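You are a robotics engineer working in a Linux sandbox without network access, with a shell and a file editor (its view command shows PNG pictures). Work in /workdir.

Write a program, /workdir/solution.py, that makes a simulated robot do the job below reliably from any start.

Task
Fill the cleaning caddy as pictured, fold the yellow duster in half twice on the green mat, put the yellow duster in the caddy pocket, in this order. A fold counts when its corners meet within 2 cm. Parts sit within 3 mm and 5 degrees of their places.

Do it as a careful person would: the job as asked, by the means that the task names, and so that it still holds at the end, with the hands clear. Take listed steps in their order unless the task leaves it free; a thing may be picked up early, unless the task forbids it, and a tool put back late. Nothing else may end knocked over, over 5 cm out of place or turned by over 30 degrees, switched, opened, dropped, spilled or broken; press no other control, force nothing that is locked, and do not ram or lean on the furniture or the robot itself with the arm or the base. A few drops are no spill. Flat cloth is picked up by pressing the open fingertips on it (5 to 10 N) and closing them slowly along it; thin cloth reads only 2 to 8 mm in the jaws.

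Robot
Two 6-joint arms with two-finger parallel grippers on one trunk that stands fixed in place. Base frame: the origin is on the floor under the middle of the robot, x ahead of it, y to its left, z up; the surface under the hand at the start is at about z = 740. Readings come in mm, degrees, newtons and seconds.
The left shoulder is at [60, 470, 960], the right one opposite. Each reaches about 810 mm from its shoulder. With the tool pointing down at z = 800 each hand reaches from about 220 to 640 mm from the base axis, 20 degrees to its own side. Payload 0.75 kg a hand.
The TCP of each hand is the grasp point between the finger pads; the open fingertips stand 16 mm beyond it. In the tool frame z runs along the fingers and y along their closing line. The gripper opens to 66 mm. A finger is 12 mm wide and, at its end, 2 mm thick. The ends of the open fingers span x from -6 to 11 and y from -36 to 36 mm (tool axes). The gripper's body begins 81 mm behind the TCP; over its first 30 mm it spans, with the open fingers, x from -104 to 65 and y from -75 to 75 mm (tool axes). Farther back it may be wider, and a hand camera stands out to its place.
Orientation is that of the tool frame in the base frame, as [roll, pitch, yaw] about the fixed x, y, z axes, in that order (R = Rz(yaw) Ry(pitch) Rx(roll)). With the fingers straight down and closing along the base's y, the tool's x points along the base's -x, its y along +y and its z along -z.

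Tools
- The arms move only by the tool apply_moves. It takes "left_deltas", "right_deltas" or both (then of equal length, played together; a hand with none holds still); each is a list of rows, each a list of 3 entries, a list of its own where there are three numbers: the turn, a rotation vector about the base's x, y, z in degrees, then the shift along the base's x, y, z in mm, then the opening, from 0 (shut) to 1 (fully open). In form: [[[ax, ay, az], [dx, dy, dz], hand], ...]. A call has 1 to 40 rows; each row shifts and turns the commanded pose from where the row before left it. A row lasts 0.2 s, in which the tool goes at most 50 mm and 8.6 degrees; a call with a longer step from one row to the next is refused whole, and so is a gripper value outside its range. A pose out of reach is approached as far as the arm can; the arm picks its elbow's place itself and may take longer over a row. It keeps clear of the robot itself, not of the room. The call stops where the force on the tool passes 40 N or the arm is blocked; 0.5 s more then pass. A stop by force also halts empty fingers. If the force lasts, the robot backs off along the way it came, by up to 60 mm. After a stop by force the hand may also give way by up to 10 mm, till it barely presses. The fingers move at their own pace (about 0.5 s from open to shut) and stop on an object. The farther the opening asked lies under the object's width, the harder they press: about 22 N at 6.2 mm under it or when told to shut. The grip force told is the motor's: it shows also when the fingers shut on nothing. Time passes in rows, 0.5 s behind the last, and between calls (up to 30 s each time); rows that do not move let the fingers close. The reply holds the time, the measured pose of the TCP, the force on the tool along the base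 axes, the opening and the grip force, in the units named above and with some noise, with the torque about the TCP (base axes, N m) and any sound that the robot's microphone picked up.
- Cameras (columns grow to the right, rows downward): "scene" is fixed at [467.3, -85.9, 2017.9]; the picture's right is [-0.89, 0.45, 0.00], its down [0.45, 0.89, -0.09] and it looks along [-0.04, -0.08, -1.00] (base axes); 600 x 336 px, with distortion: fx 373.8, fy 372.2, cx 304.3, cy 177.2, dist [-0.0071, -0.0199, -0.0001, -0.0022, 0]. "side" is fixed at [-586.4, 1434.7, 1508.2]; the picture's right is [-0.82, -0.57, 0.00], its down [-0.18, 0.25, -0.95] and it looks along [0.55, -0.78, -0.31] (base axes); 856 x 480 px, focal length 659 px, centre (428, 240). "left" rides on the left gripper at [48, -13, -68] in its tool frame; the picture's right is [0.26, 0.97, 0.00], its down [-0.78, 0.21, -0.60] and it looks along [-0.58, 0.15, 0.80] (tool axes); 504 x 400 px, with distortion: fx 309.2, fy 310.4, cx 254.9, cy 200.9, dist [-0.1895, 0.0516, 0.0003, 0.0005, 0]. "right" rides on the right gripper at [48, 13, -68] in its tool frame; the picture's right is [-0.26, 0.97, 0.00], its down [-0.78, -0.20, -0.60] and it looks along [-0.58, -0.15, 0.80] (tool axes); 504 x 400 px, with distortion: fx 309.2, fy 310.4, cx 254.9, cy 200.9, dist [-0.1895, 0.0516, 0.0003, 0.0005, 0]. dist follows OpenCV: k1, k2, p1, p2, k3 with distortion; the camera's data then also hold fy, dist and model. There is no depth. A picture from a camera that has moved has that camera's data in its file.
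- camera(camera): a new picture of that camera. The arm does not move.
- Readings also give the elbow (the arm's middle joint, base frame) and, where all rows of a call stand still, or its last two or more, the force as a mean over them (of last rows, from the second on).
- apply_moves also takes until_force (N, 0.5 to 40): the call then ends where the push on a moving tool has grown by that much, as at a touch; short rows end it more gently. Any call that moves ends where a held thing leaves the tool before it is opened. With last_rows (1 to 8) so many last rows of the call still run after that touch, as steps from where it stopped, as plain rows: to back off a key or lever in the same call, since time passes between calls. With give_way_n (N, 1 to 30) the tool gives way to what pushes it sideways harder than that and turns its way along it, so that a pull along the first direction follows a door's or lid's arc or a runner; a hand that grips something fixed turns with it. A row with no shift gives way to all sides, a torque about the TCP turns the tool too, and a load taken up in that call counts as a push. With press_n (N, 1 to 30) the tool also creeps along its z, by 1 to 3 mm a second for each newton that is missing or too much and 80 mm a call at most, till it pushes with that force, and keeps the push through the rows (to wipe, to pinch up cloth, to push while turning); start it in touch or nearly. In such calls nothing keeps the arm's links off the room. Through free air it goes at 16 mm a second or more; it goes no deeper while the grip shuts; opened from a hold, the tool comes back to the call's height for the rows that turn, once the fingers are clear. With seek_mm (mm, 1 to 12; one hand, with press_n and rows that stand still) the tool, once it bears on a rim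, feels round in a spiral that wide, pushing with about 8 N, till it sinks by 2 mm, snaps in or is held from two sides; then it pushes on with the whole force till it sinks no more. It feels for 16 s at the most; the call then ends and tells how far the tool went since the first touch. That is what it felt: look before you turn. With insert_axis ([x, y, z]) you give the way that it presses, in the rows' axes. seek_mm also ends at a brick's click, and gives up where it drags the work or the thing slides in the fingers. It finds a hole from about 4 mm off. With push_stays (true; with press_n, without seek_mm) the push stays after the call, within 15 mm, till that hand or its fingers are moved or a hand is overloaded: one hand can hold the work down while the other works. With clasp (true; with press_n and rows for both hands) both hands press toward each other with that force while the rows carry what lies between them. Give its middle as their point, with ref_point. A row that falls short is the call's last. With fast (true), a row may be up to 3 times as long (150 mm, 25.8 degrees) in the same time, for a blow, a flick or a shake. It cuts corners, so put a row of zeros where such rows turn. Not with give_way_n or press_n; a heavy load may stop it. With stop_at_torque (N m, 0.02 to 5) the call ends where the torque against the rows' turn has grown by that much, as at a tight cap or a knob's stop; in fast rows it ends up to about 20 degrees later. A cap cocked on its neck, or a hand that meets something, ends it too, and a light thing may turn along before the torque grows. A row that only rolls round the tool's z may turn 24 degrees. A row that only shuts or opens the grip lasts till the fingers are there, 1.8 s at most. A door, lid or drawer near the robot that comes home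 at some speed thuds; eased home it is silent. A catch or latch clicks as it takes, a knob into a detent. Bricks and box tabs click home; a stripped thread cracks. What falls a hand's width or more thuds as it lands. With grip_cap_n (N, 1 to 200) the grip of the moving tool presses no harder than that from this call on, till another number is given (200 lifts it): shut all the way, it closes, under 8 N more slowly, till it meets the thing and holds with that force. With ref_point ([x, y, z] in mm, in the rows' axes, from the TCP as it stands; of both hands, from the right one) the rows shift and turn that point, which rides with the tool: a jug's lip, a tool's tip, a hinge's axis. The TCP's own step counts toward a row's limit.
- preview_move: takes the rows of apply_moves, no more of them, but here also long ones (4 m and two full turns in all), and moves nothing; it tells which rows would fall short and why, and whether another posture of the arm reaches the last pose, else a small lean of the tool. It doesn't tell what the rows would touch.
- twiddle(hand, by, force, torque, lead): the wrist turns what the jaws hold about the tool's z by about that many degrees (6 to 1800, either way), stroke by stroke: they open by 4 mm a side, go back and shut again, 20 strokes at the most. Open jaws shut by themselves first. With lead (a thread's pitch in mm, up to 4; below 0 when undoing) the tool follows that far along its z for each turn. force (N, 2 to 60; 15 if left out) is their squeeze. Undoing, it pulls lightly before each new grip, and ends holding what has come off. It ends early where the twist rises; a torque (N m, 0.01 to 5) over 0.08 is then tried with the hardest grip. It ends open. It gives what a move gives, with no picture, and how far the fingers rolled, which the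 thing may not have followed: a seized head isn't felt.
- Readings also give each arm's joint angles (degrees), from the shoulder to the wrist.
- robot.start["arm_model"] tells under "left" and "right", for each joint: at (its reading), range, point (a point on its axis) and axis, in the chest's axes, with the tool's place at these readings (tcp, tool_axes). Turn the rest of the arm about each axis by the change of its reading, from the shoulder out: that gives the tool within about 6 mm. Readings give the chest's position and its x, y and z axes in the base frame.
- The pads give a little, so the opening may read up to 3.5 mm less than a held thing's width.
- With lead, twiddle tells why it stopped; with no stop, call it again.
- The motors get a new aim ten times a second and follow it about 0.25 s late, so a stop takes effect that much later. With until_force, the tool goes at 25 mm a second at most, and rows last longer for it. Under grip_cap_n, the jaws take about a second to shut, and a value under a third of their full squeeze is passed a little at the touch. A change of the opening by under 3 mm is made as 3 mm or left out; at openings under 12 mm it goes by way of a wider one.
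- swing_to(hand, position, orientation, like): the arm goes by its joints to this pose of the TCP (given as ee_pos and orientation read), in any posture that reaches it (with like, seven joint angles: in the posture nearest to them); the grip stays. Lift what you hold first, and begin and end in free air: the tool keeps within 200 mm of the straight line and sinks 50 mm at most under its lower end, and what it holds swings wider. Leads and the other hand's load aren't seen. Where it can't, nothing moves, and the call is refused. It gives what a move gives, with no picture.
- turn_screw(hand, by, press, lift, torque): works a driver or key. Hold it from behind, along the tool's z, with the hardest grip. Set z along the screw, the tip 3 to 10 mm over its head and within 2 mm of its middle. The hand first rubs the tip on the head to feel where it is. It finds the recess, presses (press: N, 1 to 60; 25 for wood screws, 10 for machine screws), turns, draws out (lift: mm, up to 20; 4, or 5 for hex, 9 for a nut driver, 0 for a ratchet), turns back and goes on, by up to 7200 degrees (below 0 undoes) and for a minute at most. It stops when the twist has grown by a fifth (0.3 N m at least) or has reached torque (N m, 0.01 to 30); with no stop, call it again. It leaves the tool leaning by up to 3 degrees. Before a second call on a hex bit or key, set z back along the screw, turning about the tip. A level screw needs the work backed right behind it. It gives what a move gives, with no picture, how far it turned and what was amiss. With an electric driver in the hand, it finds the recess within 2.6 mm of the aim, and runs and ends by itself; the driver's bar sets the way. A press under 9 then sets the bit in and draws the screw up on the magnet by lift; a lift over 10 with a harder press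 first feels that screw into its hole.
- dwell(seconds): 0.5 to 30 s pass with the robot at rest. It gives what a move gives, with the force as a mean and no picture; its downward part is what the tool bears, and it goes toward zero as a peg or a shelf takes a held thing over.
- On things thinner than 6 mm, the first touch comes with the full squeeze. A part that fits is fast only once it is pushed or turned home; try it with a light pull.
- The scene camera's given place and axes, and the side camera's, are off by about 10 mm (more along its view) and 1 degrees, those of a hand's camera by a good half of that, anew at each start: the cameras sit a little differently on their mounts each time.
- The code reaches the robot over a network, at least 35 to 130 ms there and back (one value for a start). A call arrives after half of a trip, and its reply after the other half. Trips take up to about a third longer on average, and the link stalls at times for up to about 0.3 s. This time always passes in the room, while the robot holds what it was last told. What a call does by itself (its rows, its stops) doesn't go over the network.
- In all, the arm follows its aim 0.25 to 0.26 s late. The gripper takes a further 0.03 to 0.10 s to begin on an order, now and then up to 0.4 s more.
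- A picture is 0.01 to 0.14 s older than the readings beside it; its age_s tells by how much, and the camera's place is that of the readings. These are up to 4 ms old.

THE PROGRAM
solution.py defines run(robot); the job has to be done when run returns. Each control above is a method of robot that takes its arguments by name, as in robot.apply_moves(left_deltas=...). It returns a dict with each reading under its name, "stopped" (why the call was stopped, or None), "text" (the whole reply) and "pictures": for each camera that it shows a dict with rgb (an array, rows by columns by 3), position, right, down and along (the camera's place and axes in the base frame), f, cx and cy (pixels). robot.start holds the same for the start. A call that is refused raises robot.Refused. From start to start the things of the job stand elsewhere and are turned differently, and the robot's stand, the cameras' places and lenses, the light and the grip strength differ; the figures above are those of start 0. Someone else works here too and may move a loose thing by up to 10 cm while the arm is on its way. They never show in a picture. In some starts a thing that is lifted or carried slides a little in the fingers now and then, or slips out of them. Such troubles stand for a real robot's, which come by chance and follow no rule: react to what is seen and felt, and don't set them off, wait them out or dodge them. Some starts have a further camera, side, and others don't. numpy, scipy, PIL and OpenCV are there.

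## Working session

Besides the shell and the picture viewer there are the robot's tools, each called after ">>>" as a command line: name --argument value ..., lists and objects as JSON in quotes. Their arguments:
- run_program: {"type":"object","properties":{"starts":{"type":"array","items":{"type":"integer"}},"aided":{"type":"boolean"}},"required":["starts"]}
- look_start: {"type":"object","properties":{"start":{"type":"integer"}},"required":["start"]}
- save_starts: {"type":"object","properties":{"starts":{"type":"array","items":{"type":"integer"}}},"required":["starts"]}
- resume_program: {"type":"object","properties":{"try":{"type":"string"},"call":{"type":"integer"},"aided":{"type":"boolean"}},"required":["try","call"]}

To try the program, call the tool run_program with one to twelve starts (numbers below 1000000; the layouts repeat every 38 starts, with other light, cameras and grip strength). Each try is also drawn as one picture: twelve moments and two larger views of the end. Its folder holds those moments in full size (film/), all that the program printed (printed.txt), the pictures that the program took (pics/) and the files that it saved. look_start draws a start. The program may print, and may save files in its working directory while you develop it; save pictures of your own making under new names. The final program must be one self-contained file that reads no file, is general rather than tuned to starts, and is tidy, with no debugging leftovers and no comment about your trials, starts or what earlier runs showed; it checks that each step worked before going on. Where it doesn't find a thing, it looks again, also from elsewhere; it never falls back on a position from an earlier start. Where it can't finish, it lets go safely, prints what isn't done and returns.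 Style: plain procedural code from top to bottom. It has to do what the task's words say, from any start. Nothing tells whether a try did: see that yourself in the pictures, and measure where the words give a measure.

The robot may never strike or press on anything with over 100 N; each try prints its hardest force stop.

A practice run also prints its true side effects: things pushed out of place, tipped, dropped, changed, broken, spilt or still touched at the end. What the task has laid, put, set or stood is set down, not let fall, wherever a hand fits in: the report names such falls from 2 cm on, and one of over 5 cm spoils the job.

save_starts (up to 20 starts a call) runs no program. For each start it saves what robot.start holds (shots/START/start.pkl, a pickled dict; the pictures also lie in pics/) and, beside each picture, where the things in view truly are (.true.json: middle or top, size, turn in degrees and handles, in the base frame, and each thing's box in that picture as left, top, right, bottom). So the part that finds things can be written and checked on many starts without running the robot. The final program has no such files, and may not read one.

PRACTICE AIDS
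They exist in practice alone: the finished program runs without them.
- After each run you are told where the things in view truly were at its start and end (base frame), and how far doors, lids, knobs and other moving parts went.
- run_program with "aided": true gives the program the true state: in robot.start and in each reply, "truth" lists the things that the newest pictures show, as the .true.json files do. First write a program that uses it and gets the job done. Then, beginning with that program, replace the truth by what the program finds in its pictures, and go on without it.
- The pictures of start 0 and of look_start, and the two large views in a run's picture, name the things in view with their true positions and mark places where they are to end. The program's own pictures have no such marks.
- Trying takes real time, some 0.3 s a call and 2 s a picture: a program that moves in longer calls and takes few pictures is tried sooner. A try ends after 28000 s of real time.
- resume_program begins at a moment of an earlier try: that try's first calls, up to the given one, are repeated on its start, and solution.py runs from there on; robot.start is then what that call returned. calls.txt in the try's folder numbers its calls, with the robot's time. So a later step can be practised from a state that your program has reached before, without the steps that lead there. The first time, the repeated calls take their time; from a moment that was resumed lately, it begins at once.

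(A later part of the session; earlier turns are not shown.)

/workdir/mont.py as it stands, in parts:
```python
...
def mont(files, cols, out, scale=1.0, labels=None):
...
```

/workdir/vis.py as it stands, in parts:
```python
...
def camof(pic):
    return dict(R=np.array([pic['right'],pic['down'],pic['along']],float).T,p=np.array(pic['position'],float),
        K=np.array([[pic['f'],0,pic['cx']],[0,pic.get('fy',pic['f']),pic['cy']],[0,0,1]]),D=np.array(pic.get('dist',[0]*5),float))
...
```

View /workdir/start0/pics/000_scene.png

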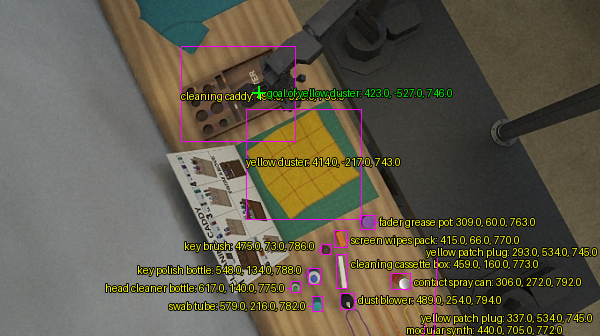

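View /workdir/start0/pics/000_side.png

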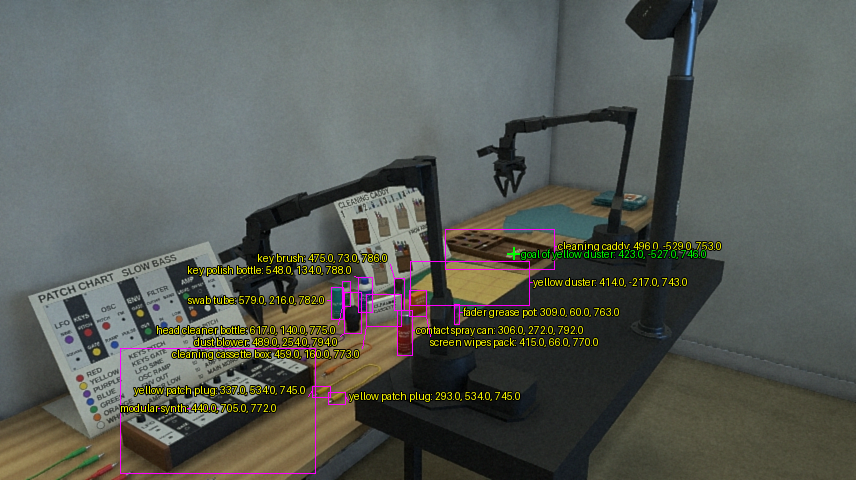

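```bash
cd /workdir && cat cad.py errfit.py vis.py mont.py sheet.py plot.py b2.py b3.py; cat shots/0/pics/000_scene.true.json | head -c 5000
```

```text
import numpy as np, cv2
from vis import *
from scipy.optimize import least_squares
from scipy.ndimage import map_coordinates, gaussian_filter
HOLES=np.array([[-72,146,18.25],[-19,146,20.75],[31,146,15.75],[76.3,146,12.7],[-74,90,14.3],[-15.5,88,22.3],[56.5,90,18.2]])
SLOTS=np.array([[-39.5,39.7,52,7.8],[60.7,41,25.9,10.9]])
TAGS=np.array([[-72,123.2],[-19,120.6],[31,125.7],[76.3,128.8],[-74,70.8],[-15.5,61],[56.5,67.2],[-39.5,27.3],[60.7,25.6]])
def model(H=HOLES,S=SLOTS,T=TAGS,th=(7.2,2.7)):
    P=[];N=[];K=[]
    for x,y,r in H:
        for a in np.linspace(0,2*np.pi,28,endpoint=False):
            P.append([x+r*np.cos(a),y+r*np.sin(a),0]);N.append([np.cos(a),np.sin(a),0]);K.append(0)
    def rect(x,y,a,b,na,nb,k,sides=(0,1,2,3),z=0):
        for s,(n,t,d,l,m) in enumerate([((0,1),(1,0),b,a,na),((0,-1),(1,0),b,a,na),((1,0),(0,1),a,b,nb),((-1,0),(0,1),a,b,nb)]):
            if s not in sides: continue
            for u in (np.arange(m)+1)/(m+1)*2-1:
                P.append([x+n[0]*d+t[0]*u*l,y+n[1]*d+t[1]*u*l,z]);N.append([*n,0]);K.append(k)
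    rect(*S[0],18,3,0); rect(*S[1],10,4,0)
    for x,y in T: rect(x,y,*th,3,1,1)
    rect(0,97,100,76.5,20,15,2,(0,2,3))
    return np.array(P),np.array(N),np.array(K)
def search(img,c,R,p,P,N,K,rng,mask=None):
    uv=proj(c,P,R,p); T=np.cross(N,[0,0,1]); t=proj(c,P+T*.5,R,p)-uv; n=np.stack([t[:,1],-t[:,0]],1); n/=np.linalg.norm(n,axis=1)[:,None]
    n*=np.sign(np.sum(n*(proj(c,P+N*.5,R,p)-uv),1))[:,None]
    s=np.arange(-rng-1,rng+1.01,.25)
    Q=uv[:,None]+n[:,None]*s[None,:,None]
    V=cv2.remap(img,Q[...,0].astype(np.float32),Q[...,1].astype(np.float32),cv2.INTER_CUBIC)
    G=V[:,6:]-V[:,:-6]; s=s[3:-3]
    g=np.where(K[:,None]==0,G.sum(-1)/1.7,np.linalg.norm(G,axis=-1))
    # outer edges only where side wall is hidden
    vis=(K!=2)|(np.sum(N*(p-P),1)<0)
    i=np.argmax(g*(1-.15*(s/rng)**2),1); ii=np.clip(i,1,len(s)-2); k=np.arange(len(P))
    a,b,d=g[k,ii-1],g[k,ii],g[k,ii+1]
    off=s[ii]+.25*np.clip(.5*(a-d)/np.minimum(a-2*b+d,-1e-6),-1,1)
    ok=vis&(i==ii)&(b>8)&(uv[:,0]>5)&(uv[:,0]<498)&(uv[:,1]>5)&(uv[:,1]<394)
    if mask is not None: ok&=~mask[np.clip(uv[:,1].astype(int),0,399),np.clip(uv[:,0].astype(int),0,503)]
    return uv+n*off[:,None],n,ok
def fit(img,c,R,p,mask,M,ranges=(8,5,3,2)):
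    P,N,K=M
    for rng in ranges:
        sel=K>=0 if rng<4 else K==0
        m,n,ok=search(img,c,R,p,P,N,K,rng,mask); ok&=sel
        f=lambda x: np.sum((proj(c,P[ok],Rot.from_rotvec(x[:3]/200).as_matrix()@R,p+x[3:])-m[ok])*n[ok],1)
        r=least_squares(f,np.zeros(6),loss='cauchy',f_scale=rng/6)
        R=Rot.from_rotvec(r.x[:3]/200).as_matrix()@R; p=p+r.x[3:]
    return R,p,m,n,ok,np.median(np.abs(r.fun))
def fit_all(g,Rc,C,M):
    st=np.stack([l['pic']['rgb'].max(-1) for l in g]); mask=np.percentile(st,85,axis=0)<62
    mask=cv2.dilate(mask.astype(np.uint8),np.ones((9,9)))>0
    out=[]
    for l in g:
        c=camof(l['pic']); img=gaussian_filter(l['pic']['rgb'].astype(np.float32),(.6,.6,0))
        R,p=Rc.T@c['R'],Rc.T@(c['p']-C)
        # coarse: shift search on hole darkness
        P,N,K=M; lum=gaussian_filter(img.sum(-1),1.5); s=K==0
        a=proj(c,P[s]+N[s]*2,R,p); b=proj(c,P[s]-N[s]*2,R,p)
        best=(-1e9,)
        for ang in (-4,-2,0,2,4):
          A=cv2.getRotationMatrix2D(tuple(a.mean(0)),ang,1)
          a2,b2=a@A[:,:2].T+A[:,2],b@A[:,:2].T+A[:,2]
          for dx in range(-40,41,2):
            for dy in range(-40,41,2):
                ia=np.clip((a2+[dx,dy]).astype(int),0,[503,399]); ib=np.clip((b2+[dx,dy]).astype(int),0,[503,399])
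                w=~mask[ia[:,1],ia[:,0]]&~mask[ib[:,1],ib[:,0]]
                sc=np.sum(np.clip(lum[ia[:,1],ia[:,0]]-lum[ib[:,1],ib[:,0]],-60,60)*w)
                if sc>best[0]: best=(sc,a2+[dx,dy])
        f=lambda x: np.r_[(proj(c,P[s]+N[s]*2,Rot.from_rotvec(x[:3]/200).as_matrix()@R,p+x[3:])-best[1]).ravel(),x*2]
        x=least_squares(f,np.zeros(6)).x; R=Rot.from_rotvec(x[:3]/200).as_matrix()@R; p=p+x[3:]
        out.append((c,img)+fit(img,c,R,p,mask,M))
    return out,mask
import pickle,sys
from kin import *
from scipy.optimize import least_squares
np.set_printoptions(precision=2,suppress=True,linewidth=200)
res=pickle.load(open(sys.argv[1],'rb')); h='right'
def frames(h,q):
    s=SG[h]; R0=rz(s*q[0]); R1=R0@ry(q[1]); e=SH[h]+R1@UP; R2=R1@ry(q[2]); w=e+R2[:,2]*FORE; R3=R2@rz(s*q[3]); R4=R3@ry(q[4]); R5=R4@rz(s*q[5])
    axes=[s*R0[:,2],R0[:,1],R0[:,1],s*R2[:,2],R3[:,1],s*R4[:,2]]; pts=[SH[h],SH[h],e,w,w,w]
    coms=[(1,SH[h]+R1@np.array([20,0,200]),.79),(2,e+R2[:,2]*105,.32),(3,e+R2[:,2]*250,.41),(4,w+R4[:,2]*45,.115),(5,w+R5@np.array([-12,0,100]),.6)]
    tau=np.array([sum(axes[j]@np.cross(c-pts[j],[0,0,-9.81*m])/1000 for k,c,m in coms if k>=j) for j in range(6)])
    return tau
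taus=np.array([frames(h,r['q']) for r in res])
dq=np.sign(np.diff(np.array([res[0]['q']]+[r['q'] for r in res]),axis=0))
print(taus.min(0),taus.max(0))
# nominal mount from mean
Ms=[(fk(h,r['q'])[1].T@r['c']['R'],fk(h,r['q'])[1].T@(r['c']['p']-fk(h,r['q'])[0])) for r in res]
MR=Rot.from_matrix([m[0] for m in Ms]).mean().as_matrix(); Mp=np.mean([m[1] for m in Ms],0)
print(Mp,np.std([m[1] for m in Ms],0),np.std([Rot.from_matrix(m[0]@MR.T).as_rotvec(degrees=True) for m in Ms],0))
if len(sys.argv)>2:
    for r in res:
        R=r['c']['R']@MR.T; R=Rot.from_matrix(R).as_matrix(); r['q']=ik(h,r['c']['p']-R@Mp,R)
def run(use):
    def f(x,raw=False):
        o=[]
        for r,t,d in zip(res,taus,dq):
            q=r['q']+x[:6]
            if 'c' in use: q=q+x[18:24]*t
            if 'b' in use: q=q+x[24:30]*np.tanh(t/.05)
            if 'd' in use: q=q+x[30:36]*d
            if 's' in use: q=q+x[36:42]*r['q']/100
            if 'h' in use: q=q+x[42:48]*np.sin(np.radians(r['q']))+x[48:54]*np.cos(np.radians(r['q']))
            p,R,_,_=fk(h,q)
            pc=p+R@(Mp+x[6:9]); Rc=R@Rot.from_rotvec(x[9:12],degrees=True).as_matrix()@MR
            W=Rot.from_rotvec(x[15:18],degrees=True).as_matrix(); C=r.get('C',np.array([496,-529,766.]))
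            pm=W@(r['p']-C)+C+x[12:15]; Rm=W@r['R']
            H=r.get('H',np.array([590,-533,766.]))
            o.append(np.r_[Rc@Rm.T@(H-pm)+pc-H,Rot.from_matrix(Rc@Rm.T).as_rotvec(degrees=True)])
        o=np.array(o)
        if raw: return o
        sig=np.r_[[2]*6,[4]*3,[.7]*3,.4,.4,.1,.01,.01,.4,[2]*6,[1]*6,[1]*6,[2]*6,[2]*12]
        return np.r_[(o/[.3,.3,.3,.1,.1,.1]).ravel(),x/sig]
    x=least_squares(f,np.zeros(54)).x
    print(use,'rms',f(x,True).std(0)); print('  off',x[:6],'mount',x[6:12],'cad',x[12:18])
    for k,i in zip('cbdsh',range(18,54,6)):
        if k in use: print('  ',k,x[i:i+6+6*(k=='h')])
    return f(x,True)
for u in ['','cb','cbd']: o=run(u)
import numpy as np, cv2
from scipy.spatial.transform import Rotation as Rot
def camof(pic):
    return dict(R=np.array([pic['right'],pic['down'],pic['along']],float).T,p=np.array(pic['position'],float),
        K=np.array([[pic['f'],0,pic['cx']],[0,pic.get('fy',pic['f']),pic['cy']],[0,0,1]]),D=np.array(pic.get('dist',[0]*5),float))
def proj(c,P,R=None,p=None):
    R=c['R'] if R is None else R; p=c['p'] if p is None else p
    X=(np.asarray(P,float)-p)@R
    z=np.maximum(X[...,2],1e-3)
    x,y=X[...,0]/z,X[...,1]/z; r2=np.minimum(x*x+y*y,2.5); k1,k2,p1,p2,k3=c['D']
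    g=1+r2*(k1+r2*(k2+r2*k3))
    return np.stack([c['K'][0,0]*(x*g+2*p1*x*y+p2*(r2+2*x*x))+c['K'][0,2],c['K'][1,1]*(y*g+p1*(r2+2*y*y)+2*p2*x*y)+c['K'][1,2]],-1)
def ortho(c,rgb,x0,x1,y0,y1,z,s,T=None):
    X,Y=np.meshgrid(np.arange(x0,x1,1/s),np.arange(y1,y0,-1/s))
    P=np.stack([X,Y,np.full_like(X,z)],-1)
    if T is not None: P=P@T[0].T+T[1]
    uv=proj(c,P).astype(np.float32)
    return cv2.remap(rgb,uv[...,0],uv[...,1],cv2.INTER_CUBIC)
import sys, cv2, numpy as np
def mont(files, cols, out, scale=1.0, labels=None):
    ims=[]
    for i,f in enumerate(files):
        im=cv2.imread(f) if isinstance(f,str) else f.copy()
        if scale!=1: im=cv2.resize(im,None,fx=scale,fy=scale,interpolation=cv2.INTER_CUBIC if scale>1 else cv2.INTER_AREA)
        lab=labels[i] if labels else (f if isinstance(f,str) else '')
        cv2.putText(im,str(lab)[-40:],(3,14),cv2.FONT_HERSHEY_SIMPLEX,0.45,(0,255,255),1)
        ims.append(im)
    h=max(i.shape[0] for i in ims); w=max(i.shape[1] for i in ims)
    rows=(len(ims)+cols-1)//cols
    M=np.zeros((rows*h,cols*w,3),np.uint8)
    for k,im in enumerate(ims):
        r,c=divmod(k,cols); M[r*h:r*h+im.shape[0],c*w:c*w+im.shape[1]]=im
    cv2.imwrite(out,M)
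if __name__=='__main__':
    mont(sys.argv[4:],int(sys.argv[2]),sys.argv[1],float(sys.argv[3]))
import pickle,sys,cv2,numpy as np
from mont import mont
from vis import *
def sheet(run,cams,out,cols,centre=None,size=260,zoom=2,sel=None):
    L=pickle.load(open(run+'/log.pkl','rb')); ims=[];lab=[]
    for i,l in enumerate(L):
        if l['cam'] not in cams or (sel is not None and i not in sel): continue
        im=l['pic']['rgb'][...,::-1].copy()
        if l['cam'] in('side','scene') and centre is not None:
            c=camof(l['pic']); u,v=proj(c,np.array(centre,float)); s=size*c['K'][0,0]/((np.array(centre)-c['p'])@c['R'][:,2])
            im=cv2.warpAffine(im,np.array([[252/s,0,252-u*252/s],[0,252/s,200-v*252/s]]),(504,400),flags=cv2.INTER_CUBIC)
        ims.append(im); lab.append(f"{i} {l['cam']} {l['tag']}")
    mont(ims,cols,out,zoom,lab)
import numpy as np, cv2
COL=[(200,0,0),(0,0,220),(0,150,0),(0,140,200),(160,0,160),(100,100,0),(0,0,0),(120,120,250),(250,150,100),(90,200,90)]
def panel(series,title='',w=320,h=240,line=False):
    im=np.full((h,w,3),255,np.uint8)
    X=np.concatenate([np.asarray(s[0],float) for s in series]); Y=np.concatenate([np.asarray(s[1],float) for s in series])
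    x0,x1,y0,y1=X.min(),X.max()+1e-9,Y.min(),Y.max()+1e-9
    f=lambda x,y:(int(15+(x-x0)/(x1-x0)*(w-30)),int(h-20-(y-y0)/(y1-y0)*(h-45)))
    cv2.line(im,f(x0,0),f(x1,0),(210,210,210)); cv2.line(im,f(0,y0),f(0,y1),(210,210,210))
    for k,(x,y) in enumerate(series):
        pts=[f(a,b) for a,b in zip(x,y)]
        for p in pts: cv2.circle(im,p,2,COL[k%10],-1)
        if line: cv2.polylines(im,[np.array(pts)],False,COL[k%10])
    cv2.putText(im,f'{title} y {y0:.3g}..{y1:.3g}',(3,13),0,.42,(0,0,0)); cv2.putText(im,f'x {x0:.3g}..{x1:.3g}',(3,h-4),0,.42,(0,0,0))
    cv2.rectangle(im,(0,0),(w-1,h-1),(0,0,0))
    return im
def grid(ps,cols,out):
    while len(ps)%cols: ps.append(ps[0]*0)
    cv2.imwrite(out,np.vstack([np.hstack(ps[i:i+cols]) for i in range(0,len(ps),cols)]))
def body(robot,go,snap,T,cmd,last,op,rows):
    c=T['cleaning caddy']; C=np.array(c['centre']); Rc=rz(c['yaw'])
    H=C+Rc@np.array([0,95,13.]); M=np.array(T['green mat']['top'])
    rng=np.random.default_rng(1)
    def views(h,target,n,dist,zmin,ok):
        s=SG[h]; along=np.array([-0.577,-0.153*s,0.803]); cp=np.array([47.5,12.5*s,-68.])
        poses=[]
        while len(poses)<n:
            R=rz(rng.uniform(-60,60))@ry(180-rng.uniform(-25,55))@rx(rng.uniform(-30,30))@rz(rng.uniform(-180,180))
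            a=R@along
            if a[2]>-0.6: continue
            p=target()-a*rng.uniform(*dist)-R@cp
            q=ik(h,p,R)
            if q is None or q[2]<25 or q[2]>140 or q[1]>66 or abs(q[3])>70 or not 15<q[4]<120 or abs(q[5])>160 or p[2]<zmin or not ok(p): continue
            poses.append(q)
        poses.sort(key=lambda q:q[5])
        return poses
    def jgo(h,q):
        q0=ik(h,*cmd[h]); n=int(np.ceil(np.abs(q-q0).max()/4))+1; rws=[]
        p0,R0=cmd[h]
        for k in range(1,n+1):
            p,R=fk(h,q0+(q-q0)*k/n)[:2]
            rws.append([list(Rot.from_matrix(R@R0.T).as_rotvec(degrees=True)),list(p-p0),1.0]); p0,R0=p,R
        for i in range(0,n,40): r=robot.apply_moves(**{h+'_deltas':rws[i:i+40]})
        cmd[h]=[p0,R0]; last['r']=r
    go('left',[350,470,1020],tool(0,0))
    t0=time.time()
    for q in views('right',lambda:H,16,(190,300),870,lambda p:p[0]<540 or p[1]<M[1]-330):
        jgo('right',q); snap('right','caddy')
    for q in views('right',lambda:M+[0,-60,0],6,(300,420),900,lambda p:p[0]<M[0]+40)[::-1]:
        jgo('right',q); snap('right','mat')
    jgo('right',ik('right',np.array([350,-470,1020.]),tool(0,0)))
    snap('scene','scene')
    for q in views('left',lambda:M+[0,100,0]+rng.normal(0,60,3)*[1,1,0],16,(280,420),950,lambda p:p[0]<M[0]+40):
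        jgo('left',q); snap('left','mat')
    print('real',time.time()-t0)
def body(robot,go,snap,T,cmd,last,op,rows):
    def duster():
        r=snap('scene'); t=[t for t in r['truth'] if t['name']=='yellow duster'][0]; print({k:v for k,v in t.items() if k not in('name','box','corners')}); return np.array(t['own_corners'])
    def both(path,**kw):
        rw={'left':[],'right':[]}
        for step in path:
            for h in rw:
                p,R=step[h]
                rw[h].append([list(Rot.from_matrix(R@cmd[h][1].T).as_rotvec(degrees=True)),list(p-cmd[h][0]),op[h]]); cmd[h]=[p,R]
        r=robot.apply_moves(left_deltas=rw['left'],right_deltas=rw['right'],**kw); last['r']=r
        print('both',[(r[h+'_ee_pos'],np.round(cmd[h][0]),r[h+'_opening'],r[h+'_wrist_force']) for h in rw],r['stopped'])
    def show(h,r): print(h,r[h+'_ee_pos'],r[h+'_orientation'],r[h+'_wrist_force'],r[h+'_opening'],r[h+'_grip_force'],r['stopped'],r['clock'],r['text'].split('\n')[0:1],[l for l in r['text'].split('\n') if ':' not in l])
    c=duster()
    u=(c[3]-c[0]+c[2]-c[1])/2; u/=np.linalg.norm(u); v=np.array([-u[1],u[0],0]); az=np.degrees(np.arctan2(u[1],u[0]))
    P={'left':c[0]+u*15-v*35,'right':c[1]+u*15+v*35}; Q={'left':c[3]-u*15-v*35,'right':c[2]-u*15+v*35}
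    for h in P:
        go(h,P[h]+[0,0,200],tool(az,0)); go(h,P[h]+[0,0,30],tool(az,0),0.8); snap(h)
        z=[[[0,0,0],[0,0,0],0.8]]
        r=robot.apply_moves(**{h+'_deltas':z*10},press_n=6); show(h,r)
        r=robot.apply_moves(**{h+'_deltas':[[[0,0,0],[0,0,0],o] for o in np.linspace(.75,0,12)]+[[[0,0,0],[0,0,0],0]]*2},press_n=6); show(h,r); last['r']=r
        op[h]=0; snap(h); snap('side'); duster()
        cmd[h][0]=np.array(r[h+'_ee_pos'])
    S={h:cmd[h][0].copy() for h in P}
    def at(t):
        a=np.pi*t
        return {h:(S[h]+(Q[h]-P[h])*(1-np.cos(a))/2+[0,0,105*np.sin(a)+10*t],tool(az,40*t)) for h in P}
    for k in range(4):
        both([at(t) for t in np.linspace(k/4,(k+1)/4,8)[1:]]); snap('side'); duster()
    op['left']=op['right']=.6
    both([at(1)]*4); snap('side'); duster()
    both([{h:(at(1)[h][0]+[0,0,z],at(1)[h][1]) for h in P} for z in np.linspace(10,150,10)]); snap('side'); duster(); snap('left'); snap('right')
    go('right',[350,-450,950],tool(0,0)); go('left',[350,450,1000],tool(0,0)); snap('side'); duster()
{"time_s": 0.0, "things": [{"name": "cleaning caddy", "centre": [496.0, -529.0, 753.0], "size": [200.0, 347.0, 26.0], "yaw": -92.0, "tilt": 0, "foot_top_z": [740.0, 766.0], "box": [181, 46, 295, 141]}, {"name": "contact spray can", "centre": [306.0, 272.0, 792.0], "size": [35.0, 35.0, 105.0], "yaw": -56.0, "tilt": 0, "foot_top_z": [740.0, 845.0], "box": [391, 273, 410, 289]}, {"name": "key polish bottle", "centre": [548.0, 134.0, 788.0], "size": [40.0, 40.0, 96.0], "yaw": 142.0, "tilt": 0, "foot_top_z": [740.0, 836.0], "box": [308, 268, 320, 284]}, {"name": "swab tube", "centre": [579.0, 216.0, 782.0], "size": [30.0, 30.0, 85.0], "yaw": -48.0, "tilt": 0, "foot_top_z": [740.0, 825.0], "box": [312, 296, 322, 311]}, {"name": "key brush",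 "centre": [475.0, 73.0, 786.0], "size": [27.0, 27.0, 92.0], "yaw": -59.0, "tilt": 0, "foot_top_z": [740.0, 832.0], "box": [321, 244, 331, 254]}, {"name": "head cleaner bottle", "centre": [617.0, 140.0, 775.0], "size": [27.0, 27.0, 70.0], "yaw": -5.0, "tilt": 0, "foot_top_z": [740.0, 810.0], "box": [291, 281, 300, 292]}, {"name": "fader grease pot", "centre": [309.0, 60.0, 763.0], "size": [43.0, 43.0, 46.0], "yaw": -157.0, "tilt": 0, "foot_top_z": [740.0, 786.0], "box": [360, 215, 375, 229]}, {"name": "dust blower", "centre": [489.0, 254.0, 794.0], "size": [44.0, 44.0, 108.0], "yaw": -165.0, "tilt": 0, "foot_top_z": [740.0, 848.0], "box": [340, 293, 354, 309]}, {"name": "cleaning cassette box", "centre": [459.0, 160.0, 773.0], "size": [102.0, 14.0, 66.0], "yaw": -109.0, "tilt": 0, "foot_top_z": [740.0, 806.0], "box": [336, 254, 347, 288]}, {"name": "screen wipes pack", "centre": [415.0, 66.0, 770.0], "size": [50.0, 20.0, 60.0], "yaw": -98.0, "tilt": 0, "foot_top_z": [740.0, 800.0], "box": [334, 230, 347, 247]}, {"name": "yellow duster", "centre": [414.0, -217.0, 743.0], "corners": [[252.0, -90.0, 743.0], [285.0, -369.0, 744.0], [567.0, -340.0, 743.0], [534.0, -61.0, 743.0]], "top_z": 745.0, "own_corners": [[252.0, -90.0, 743.0], [285.0, -369.0, 744.0], [567.0, -340.0, 743.0], [534.0, -61.0, 743.0]], "lies_open": 1.0, "box": [246, 109, 361, 219]}, {"name": "green mat", "top": [410.0, -185.0, 742.0], "size": [380.0, 360.0], "yaw": -90.0}, {"name": "caddy pocket", "top": [423.0, -527.0, 746.0], "size": [188.0, 188.0], "yaw": -92.0}, {"name": "modular synth", "centre": [440.0, 705.0, 772.0], "size": [374.0, 140.0, 64.0], "yaw": -90.0, "tilt": 0, "foot_top_z": [740.0, 804.0], "box": [406, 354, 417, 359]}, {"name": "yellow patch plug", "centre": [337.0, 534.0, 745.0], "size":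 [10.0, 10.0, 50.0], "yaw": -176.0, "tilt": 90, "foot_top_z": [740.0, 750.0], "box": [421, 347, 429, 359]}, {"name": "yellow patch plug", "centre": [293.0, 534.0, 745.0], "size": [10.0, 10.0, 50.0], "yaw": -177.0, "tilt": 90, "foot_top_z": [740.0, 750.0], "box": [433, 340, 441, 354]}]}
```

```bash
cd /workdir && python3 -c "
from mont import mont
mont([f'shots/{i}/pics/000_scene.png' for i in range(0,12)],3,'v/a.png',1.0,[str(i) for i in range(12)])
"
```

```text
(no output)
```

View /workdir/v/a.png

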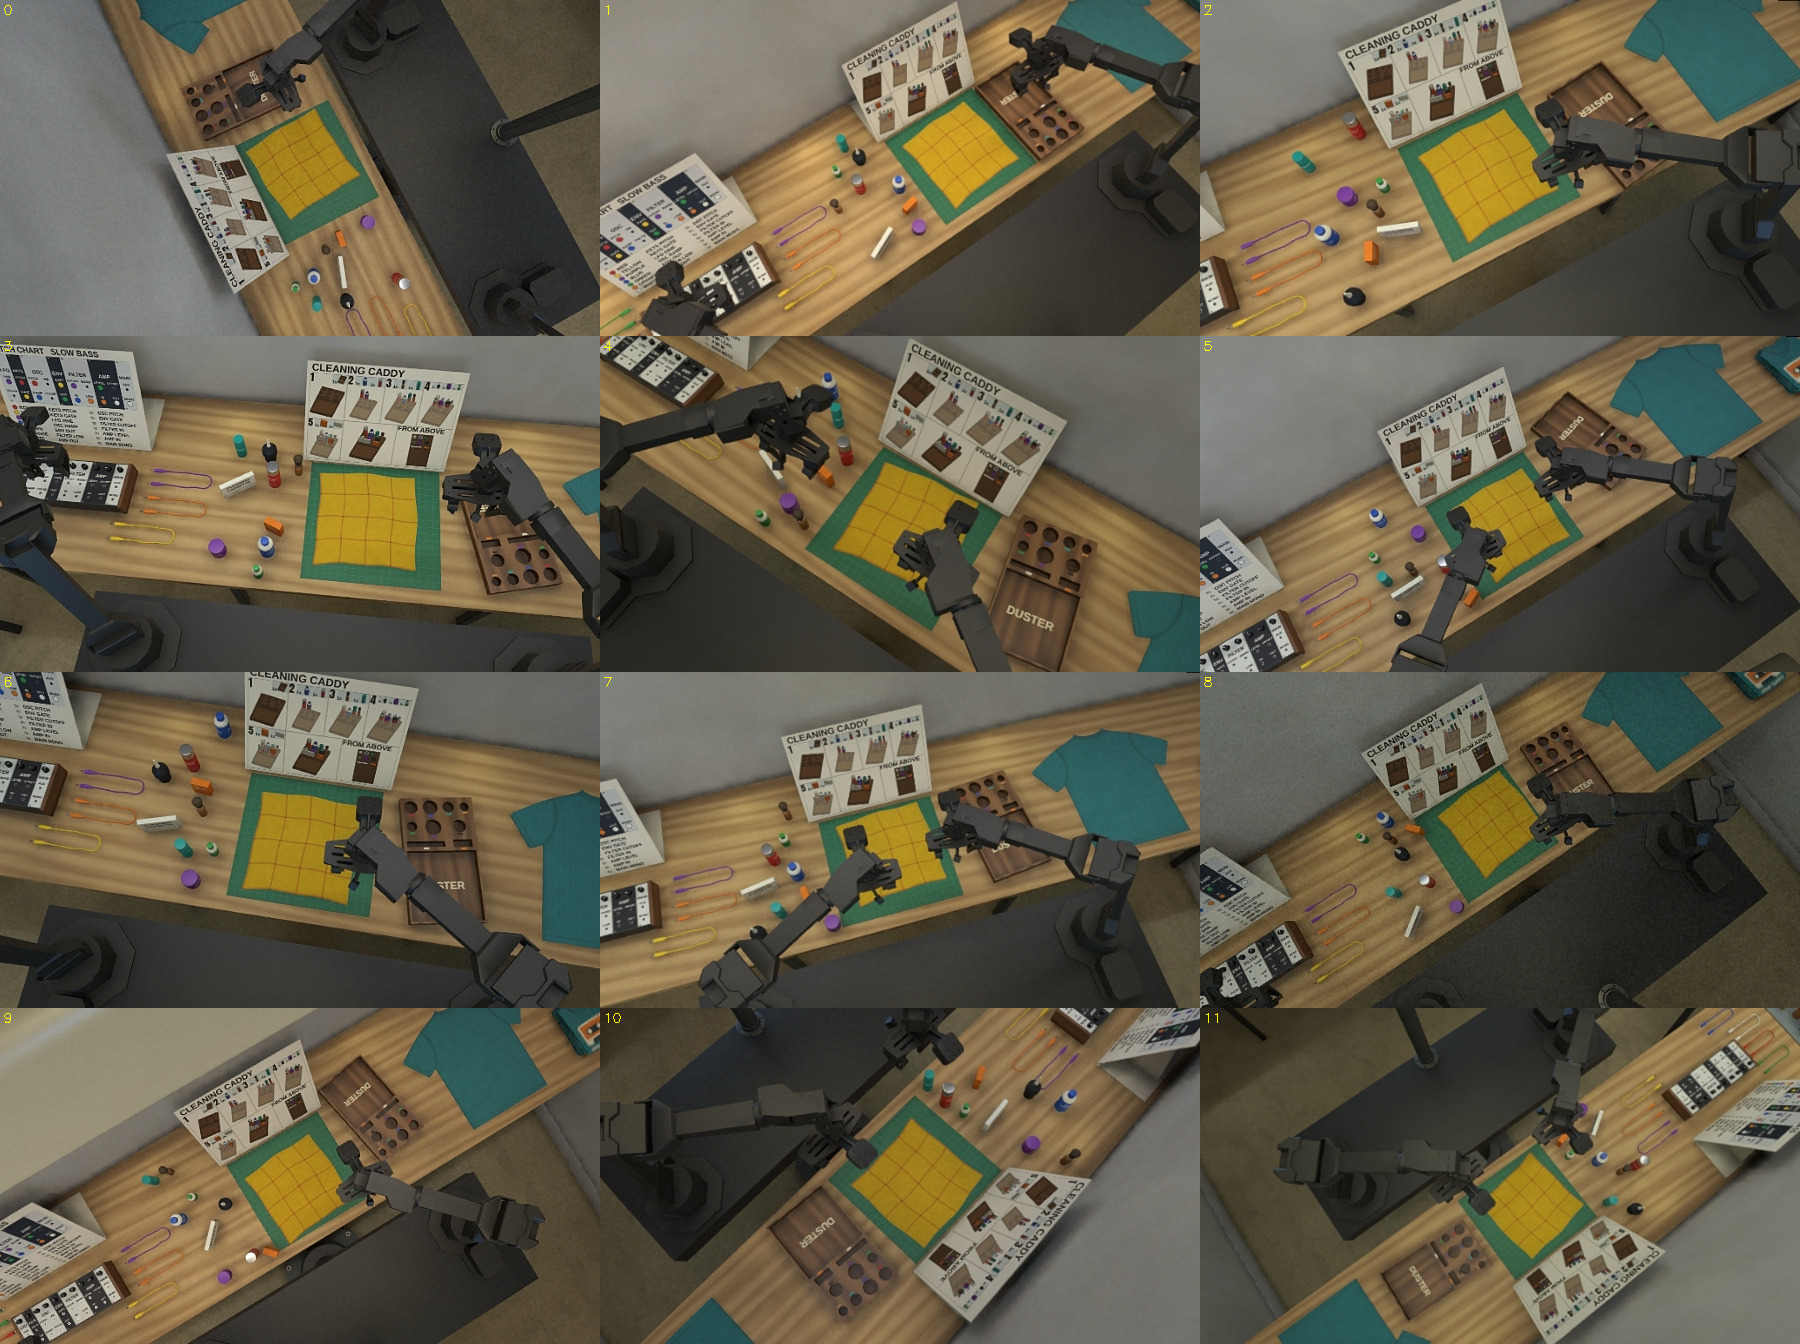

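```bash
cd /workdir && python3 -c "
import pickle
from mont import mont
ims=[];lab=[]
for s in (41,49,66,97):
    L=pickle.load(open(f'runs/005_start{s}/log.pkl','rb'))
    for i in (3,18,25,33):
        ims.append(L[i]['pic']['rgb'][...,::-1].copy()); lab.append(f'{s} {i} '+L[i]['cam'])
mont(ims,4,'v/a.png',0.95,lab)
"
```

```text
(no output)
```

View /workdir/v/a.png

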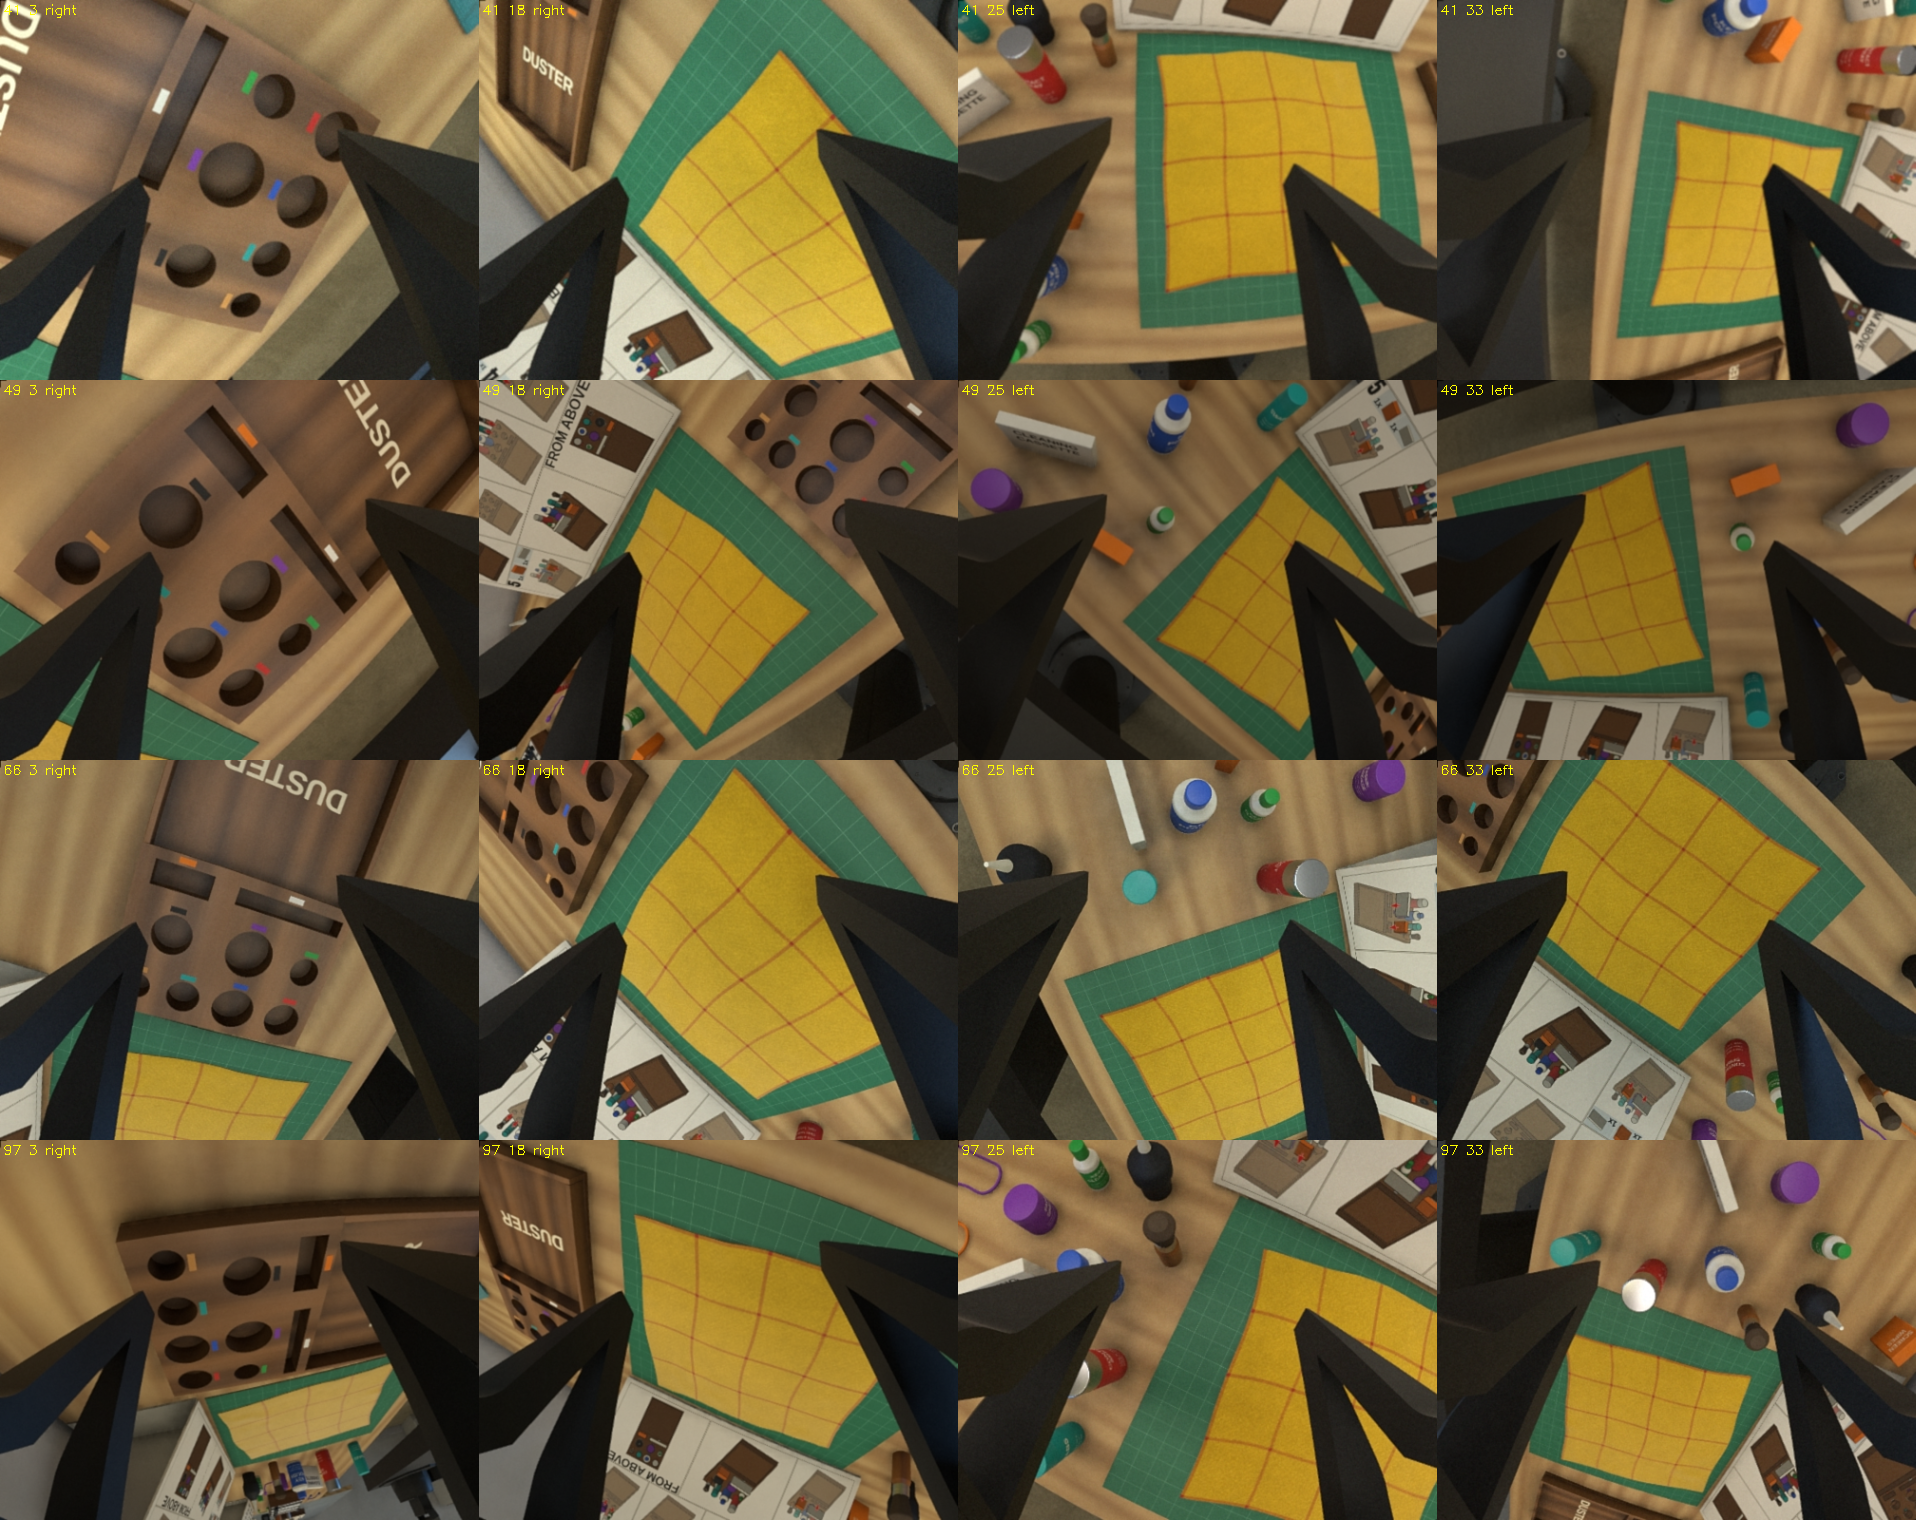

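```bash
cd /workdir
mkdir -p src && python3 - <<'E'
import pickle,numpy as np
from kin import *
from vis import *
L=pickle.load(open('runs/005_start41/log.pkl','rb'))
l=L[3]; print({k:v for k,v in l['pic'].items() if k!='rgb'}); print({k:v for k,v in l['read'].items()})
for s in range(0,38,6):
    st=pickle.load(open(f'shots/{s}/start.pkl','rb'))
    for h in ('left','right'):
        c=camof(st['pictures'][h]); R=Rot.from_euler('xyz',st[h+'_orientation'],degrees=True).as_matrix()
        print(s,h,np.round(R.T@(c['p']-st[h+'_ee_pos']),2),np.round(Rot.from_matrix(R.T@c['R']).as_rotvec(degrees=True),2), st[h+'_ee_pos'],st[h+'_joint angles'])
print(st.keys())
E
cat b4.py; cat runs/007_start24/printed.txt | head -70
```

```text
{'position': array([ 451.1, -502.9,  946.5]), 'right': array([-0.7373, -0.6313,  0.2404]), 'down': array([-0.5407,  0.7648,  0.3503]), 'along': array([-0.405 ,  0.1283, -0.9053]), 'f': 309.2, 'cx': 254.9, 'cy': 200.9, 'fy': 310.4, 'dist': array([-0.1895,  0.0516,  0.0003,  0.0005,  0.    ]), 'model': 'radial', 'age_s': 0.042}
{'stopped': None, 'clock': 22.2, 'left_ee_pos': [347.7, 471.0, 1024.3], 'left_orientation': [-178.9, -0.1, 180.0], 'left_wrist_force': [-0.3, -1.0, 0.6], 'left_moment': [0.05, 0.02, -0.01], 'left_opening': 66.0, 'left_grip_force': 0.0, 'left_joint angles': [-0.9, -12.9, 0.0, 110.9, 1.1, 82.2, -1.2], 'left_elbow': [51.1, 470.1, 1266.1], 'right_ee_pos': [417.7, -492.3, 869.4], 'right_orientation': [162.3, -10.9, -31.0], 'right_wrist_force': [6.8, 2.2, -1.6], 'right_moment': [0.01, 0.15, -0.09], 'right_opening': 66.0, 'right_grip_force': 0.1, 'right_joint angles': [7.7, 12.7, 0.0, 115.0, -24.4, 57.8, -125.5], 'right_elbow': [183.1, -452.9, 1240.2], "right joints allow a turn about the tool's z of": [300.0, -50.0], 'chest position':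 [0.2, -0.1, 960.0], 'chest axes': [[1.0, 0.0, 0.0], [0.0, 1.0, 0.0], [0.0, 0.0, 1.0]], 'truth': [{'name': 'cleaning caddy', 'centre': [471.0, -455.0, 753.0], 'size': [200.0, 347.0, 26.0], 'yaw': 103.0, 'tilt': 0, 'foot_top_z': [740.0, 766.0]}, {'name': 'contact spray can', 'centre': [559.0, 207.0, 792.0], 'size': [35.0, 35.0, 105.0], 'yaw': -19.0, 'tilt': 0, 'foot_top_z': [740.0, 845.0]}, {'name': 'key polish bottle', 'centre': [347.0, 202.0, 788.0], 'size': [40.0, 40.0, 96.0], 'yaw': 78.0, 'tilt': 0, 'foot_top_z': [740.0, 836.0]}, {'name': 'swab tube', 'centre': [651.0, 319.0, 782.0], 'size': [30.0, 30.0, 85.0], 'yaw': 174.0, 'tilt': 0, 'foot_top_z': [740.0, 825.0]}, {'name': 'key brush', 'centre': [601.0, 141.0, 786.0], 'size': [27.0, 27.0, 92.0], 'yaw': 38.0, 'tilt': 0, 'foot_top_z': [740.0, 832.0]}, {'name': 'head cleaner bottle', 'centre': [280.0, 218.0, 775.0], 'size': [27.0, 27.0, 70.0], 'yaw': 117.0, 'tilt': 0, 'foot_top_z': [740.0, 810.0]}, {'name': 'fader grease pot', 'centre': [336.0, 336.0, 763.0], 'size': [43.0, 43.0, 46.0], 'yaw': -179.0, 'tilt': 0, 'foot_top_z': [740.0, 786.0]}, {'name': 'dust blower', 'centre': [642.0, 230.0, 794.0], 'size': [44.0, 44.0, 108.0], 'yaw': -72.0, 'tilt': 0, 'foot_top_z': [740.0, 848.0]}, {'name': 'cleaning cassette box', 'centre': [528.0, 308.0, 773.0], 'size': [102.0, 14.0, 66.0], 'yaw': -57.0, 'tilt': 0, 'foot_top_z': [740.0, 806.0]}, {'name': 'screen wipes pack', 'centre': [411.0, 190.0, 770.0], 'size': [50.0, 20.0, 60.0], 'yaw': -113.0, 'tilt': 0, 'foot_top_z': [740.0, 800.0]}, {'name': 'yellow duster', 'centre': [470.0, -66.0, 743.0], 'corners': [[320.0, 75.0, 743.0], [328.0, -206.0, 744.0], [612.0, -202.0, 743.0], [603.0, 79.0, 743.0]], 'top_z': 745.0, 'own_corners': [[320.0, 75.0, 743.0], [328.0, -206.0, 744.0], [612.0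, -202.0, 743.0], [603.0, 79.0, 743.0]], 'lies_open': 1.0}, {'name': 'green mat', 'top': [460.0, -85.0, 742.0], 'size': [380.0, 360.0], 'yaw': -90.0}, {'name': 'caddy pocket', 'top': [543.0, -438.0, 746.0], 'size': [188.0, 188.0], 'yaw': 103.0}, {'name': 'yellow patch lead', 'centre': [365.0, 537.0, 742.0], 'corners': [[343.0, 610.0, 745.0], [347.0, 478.0, 742.0], [379.0, 475.0, 742.0], [387.0, 610.0, 745.0]], 'top_z': 745.0}, {'name': 'orange patch lead', 'centre': [455.0, 462.0, 742.0], 'corners': [[433.0, 535.0, 745.0], [437.0, 403.0, 742.0], [469.0, 400.0, 742.0], [477.0, 535.0, 745.0]], 'top_z': 745.0}, {'name': 'orange patch plug', 'centre': [433.0, 559.0, 745.0], 'size': [10.0, 10.0, 50.0], 'yaw': -177.0, 'tilt': 90, 'foot_top_z': [740.0, 750.0]}]}
0 left [ 48.02 -12.44 -67.04] [-31.14 -24.1   72.41] [393.8, 605.2, 944.8] [-22.1, 5.2, 0.0, 106.1, 0.0, 70.4, -22.0]
0 right [ 48.22  12.94 -68.46] [-25.6  -33.5  100.75] [382.1, -385.5, 1009.0] [14.7, -3.6, 0.0, 104.1, 0.0, 80.3, 14.6]
6 left [ 47.46 -12.33 -67.1 ] [-31.08 -23.88  72.48] [307.3, 735.7, 1044.8] [-46.9, 1.8, 0.0, 90.8, -0.2, 89.0, -46.8]
6 right [ 46.85  12.82 -68.55] [-25.55 -33.34 100.81] [334.5, -109.5, 1014.0] [52.6, 19.5, 0.0, 72.3, 0.2, 89.1, 52.4]
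12 left [ 47.49 -11.78 -66.65] [-31.13 -23.98  72.43] [367.9, 197.3, 1034.8] [41.5, 10.8, 0.0, 81.0, 0.0, 89.2, 41.4]
12 right [ 47.33  13.22 -68.84] [-25.65 -33.34 100.78] [261.9, -121.5, 1076.6] [59.9, 9.3, 0.0, 75.0, 0.0, 96.5, 59.6]
18 left [ 47.55 -13.1  -67.5 ] [-31.06 -24.08  72.42] [333.1, 710.2, 1075.9] [-41.3, 2.0, 0.0, 84.6, 0.0, 95.0, -41.2]
18 right [ 47.65  12.03 -68.43] [-25.67 -33.42 100.84] [378.0, -175.6, 986.7] [42.8, 15.9, 0.0, 82.9, 0.0, 82.0, 42.5]
24 left [ 48.4  -12.17 -67.07] [-31.18 -24.02  72.5 ] [356.4, 680.6, 1057.1] [-35.3, 1.8, 0.0, 88.5, -0.2, 91.3, -35.2]
24 right [ 47.72  12.78 -68.54] [-25.63 -33.36 100.83] [385.6, -277.3, 1073.3] [30.6, 4.3, 0.0, 82.2, 0.0, 94.4, 30.4]
30 left [ 48.14 -12.62 -66.99] [-31.08 -24.1   72.43] [284.6, 47.4, 1076.7] [62.0, 27.8, 0.0, 46.9, 0.1, 106.3, 61.7]
30 right [ 47.88  12.98 -68.7 ] [-25.73 -33.49 100.75] [343.4, -237.8, 1026.1] [39.4, 2.1, 0.0, 94.0, -0.1, 84.6, 39.2]
36 left [ 47.22 -13.05 -66.74] [-31.17 -24.07  72.5 ] [268.4, 107.6, 1066.8] [60.1, 12.3, 0.0, 72.7, 0.0, 95.8, 59.8]
36 right [ 47.5   11.94 -69.05] [-25.7  -33.5  100.86] [376.9, -177.9, 978.7] [42.7, 15.8, 0.0, 84.6, 0.1, 80.6, 42.4]
dict_keys(['stopped', 'text', 'clock', 'left_ee_pos', 'left_orientation', 'left_wrist_force', 'left_moment', 'left_opening', 'left_grip_force', 'left_joint angles', 'left_elbow', 'right_ee_pos', 'right_orientation', 'right_wrist_force', 'right_moment', 'right_opening', 'right_grip_force', 'right_joint angles', 'right_elbow', 'chest position', 'chest axes', 'pictures', 'arm_model'])
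def body(robot,go,snap,T,cmd,last,op,rows):
    h='right'; rec=[]
    def step(tag,d,n=1,still=0,rv=(0,0,0),**kw):
        d=np.array(d,float); rv=np.array(rv,float)
        r=robot.apply_moves(right_deltas=[[list(rv/n),list(d/n),1.0]]*n+[[[0,0,0],[0,0,0],1.0]]*still,**kw)
        cmd[h]=[cmd[h][0]+d,Rot.from_rotvec(rv,degrees=True).as_matrix()@cmd[h][1]]
        rec.append((tag,list(cmd[h]),{k:v for k,v in r.items() if k not in('pictures','truth')}))
    def dwell(s):
        r=robot.dwell(seconds=s); rec.append(('dwell',list(cmd[h]),{k:v for k,v in r.items() if k not in('pictures','truth')}))
    go(h,[500,-400,900],tool(0,10))
    for i in range(3): dwell(.5)
    for i in range(4): step('zero',[0,0,0])
    for ax in range(3):
        e=np.eye(3)[ax]
        for i in range(8): step('+1',e)
        for i in range(12): step('-1',-e)
        for i in range(2): dwell(.5)
        for i in range(3):
            step('+40',e*40,2); step('-40',-e*40,2)
        for i in range(2):
            step('+40s',e*40,8,2); step('-40s',-e*40,8,2)
    r=robot.swing_to(hand=h,position=[500,-400,900],orientation=[180,10,180]); cmd[h]=[np.array([500,-400,900.]),tool(0,10)]
    rec.append(('swing',list(cmd[h]),{k:v for k,v in r.items() if k not in('pictures','truth')})); dwell(.5); step('zero',[0,0,0])
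    for i in range(10): step('dn2',[0,0,-2])
    pickle.dump(rec,open('rec.pkl','wb'))
right [ 500 -400  900] err [-1.4  0.5  4.7] [9.7, 15.8, 0.0, 100.1, -1.6, 54.0, 10.6] [1.4, -0.3, 2.4] 66.0 None clock 2.0
```

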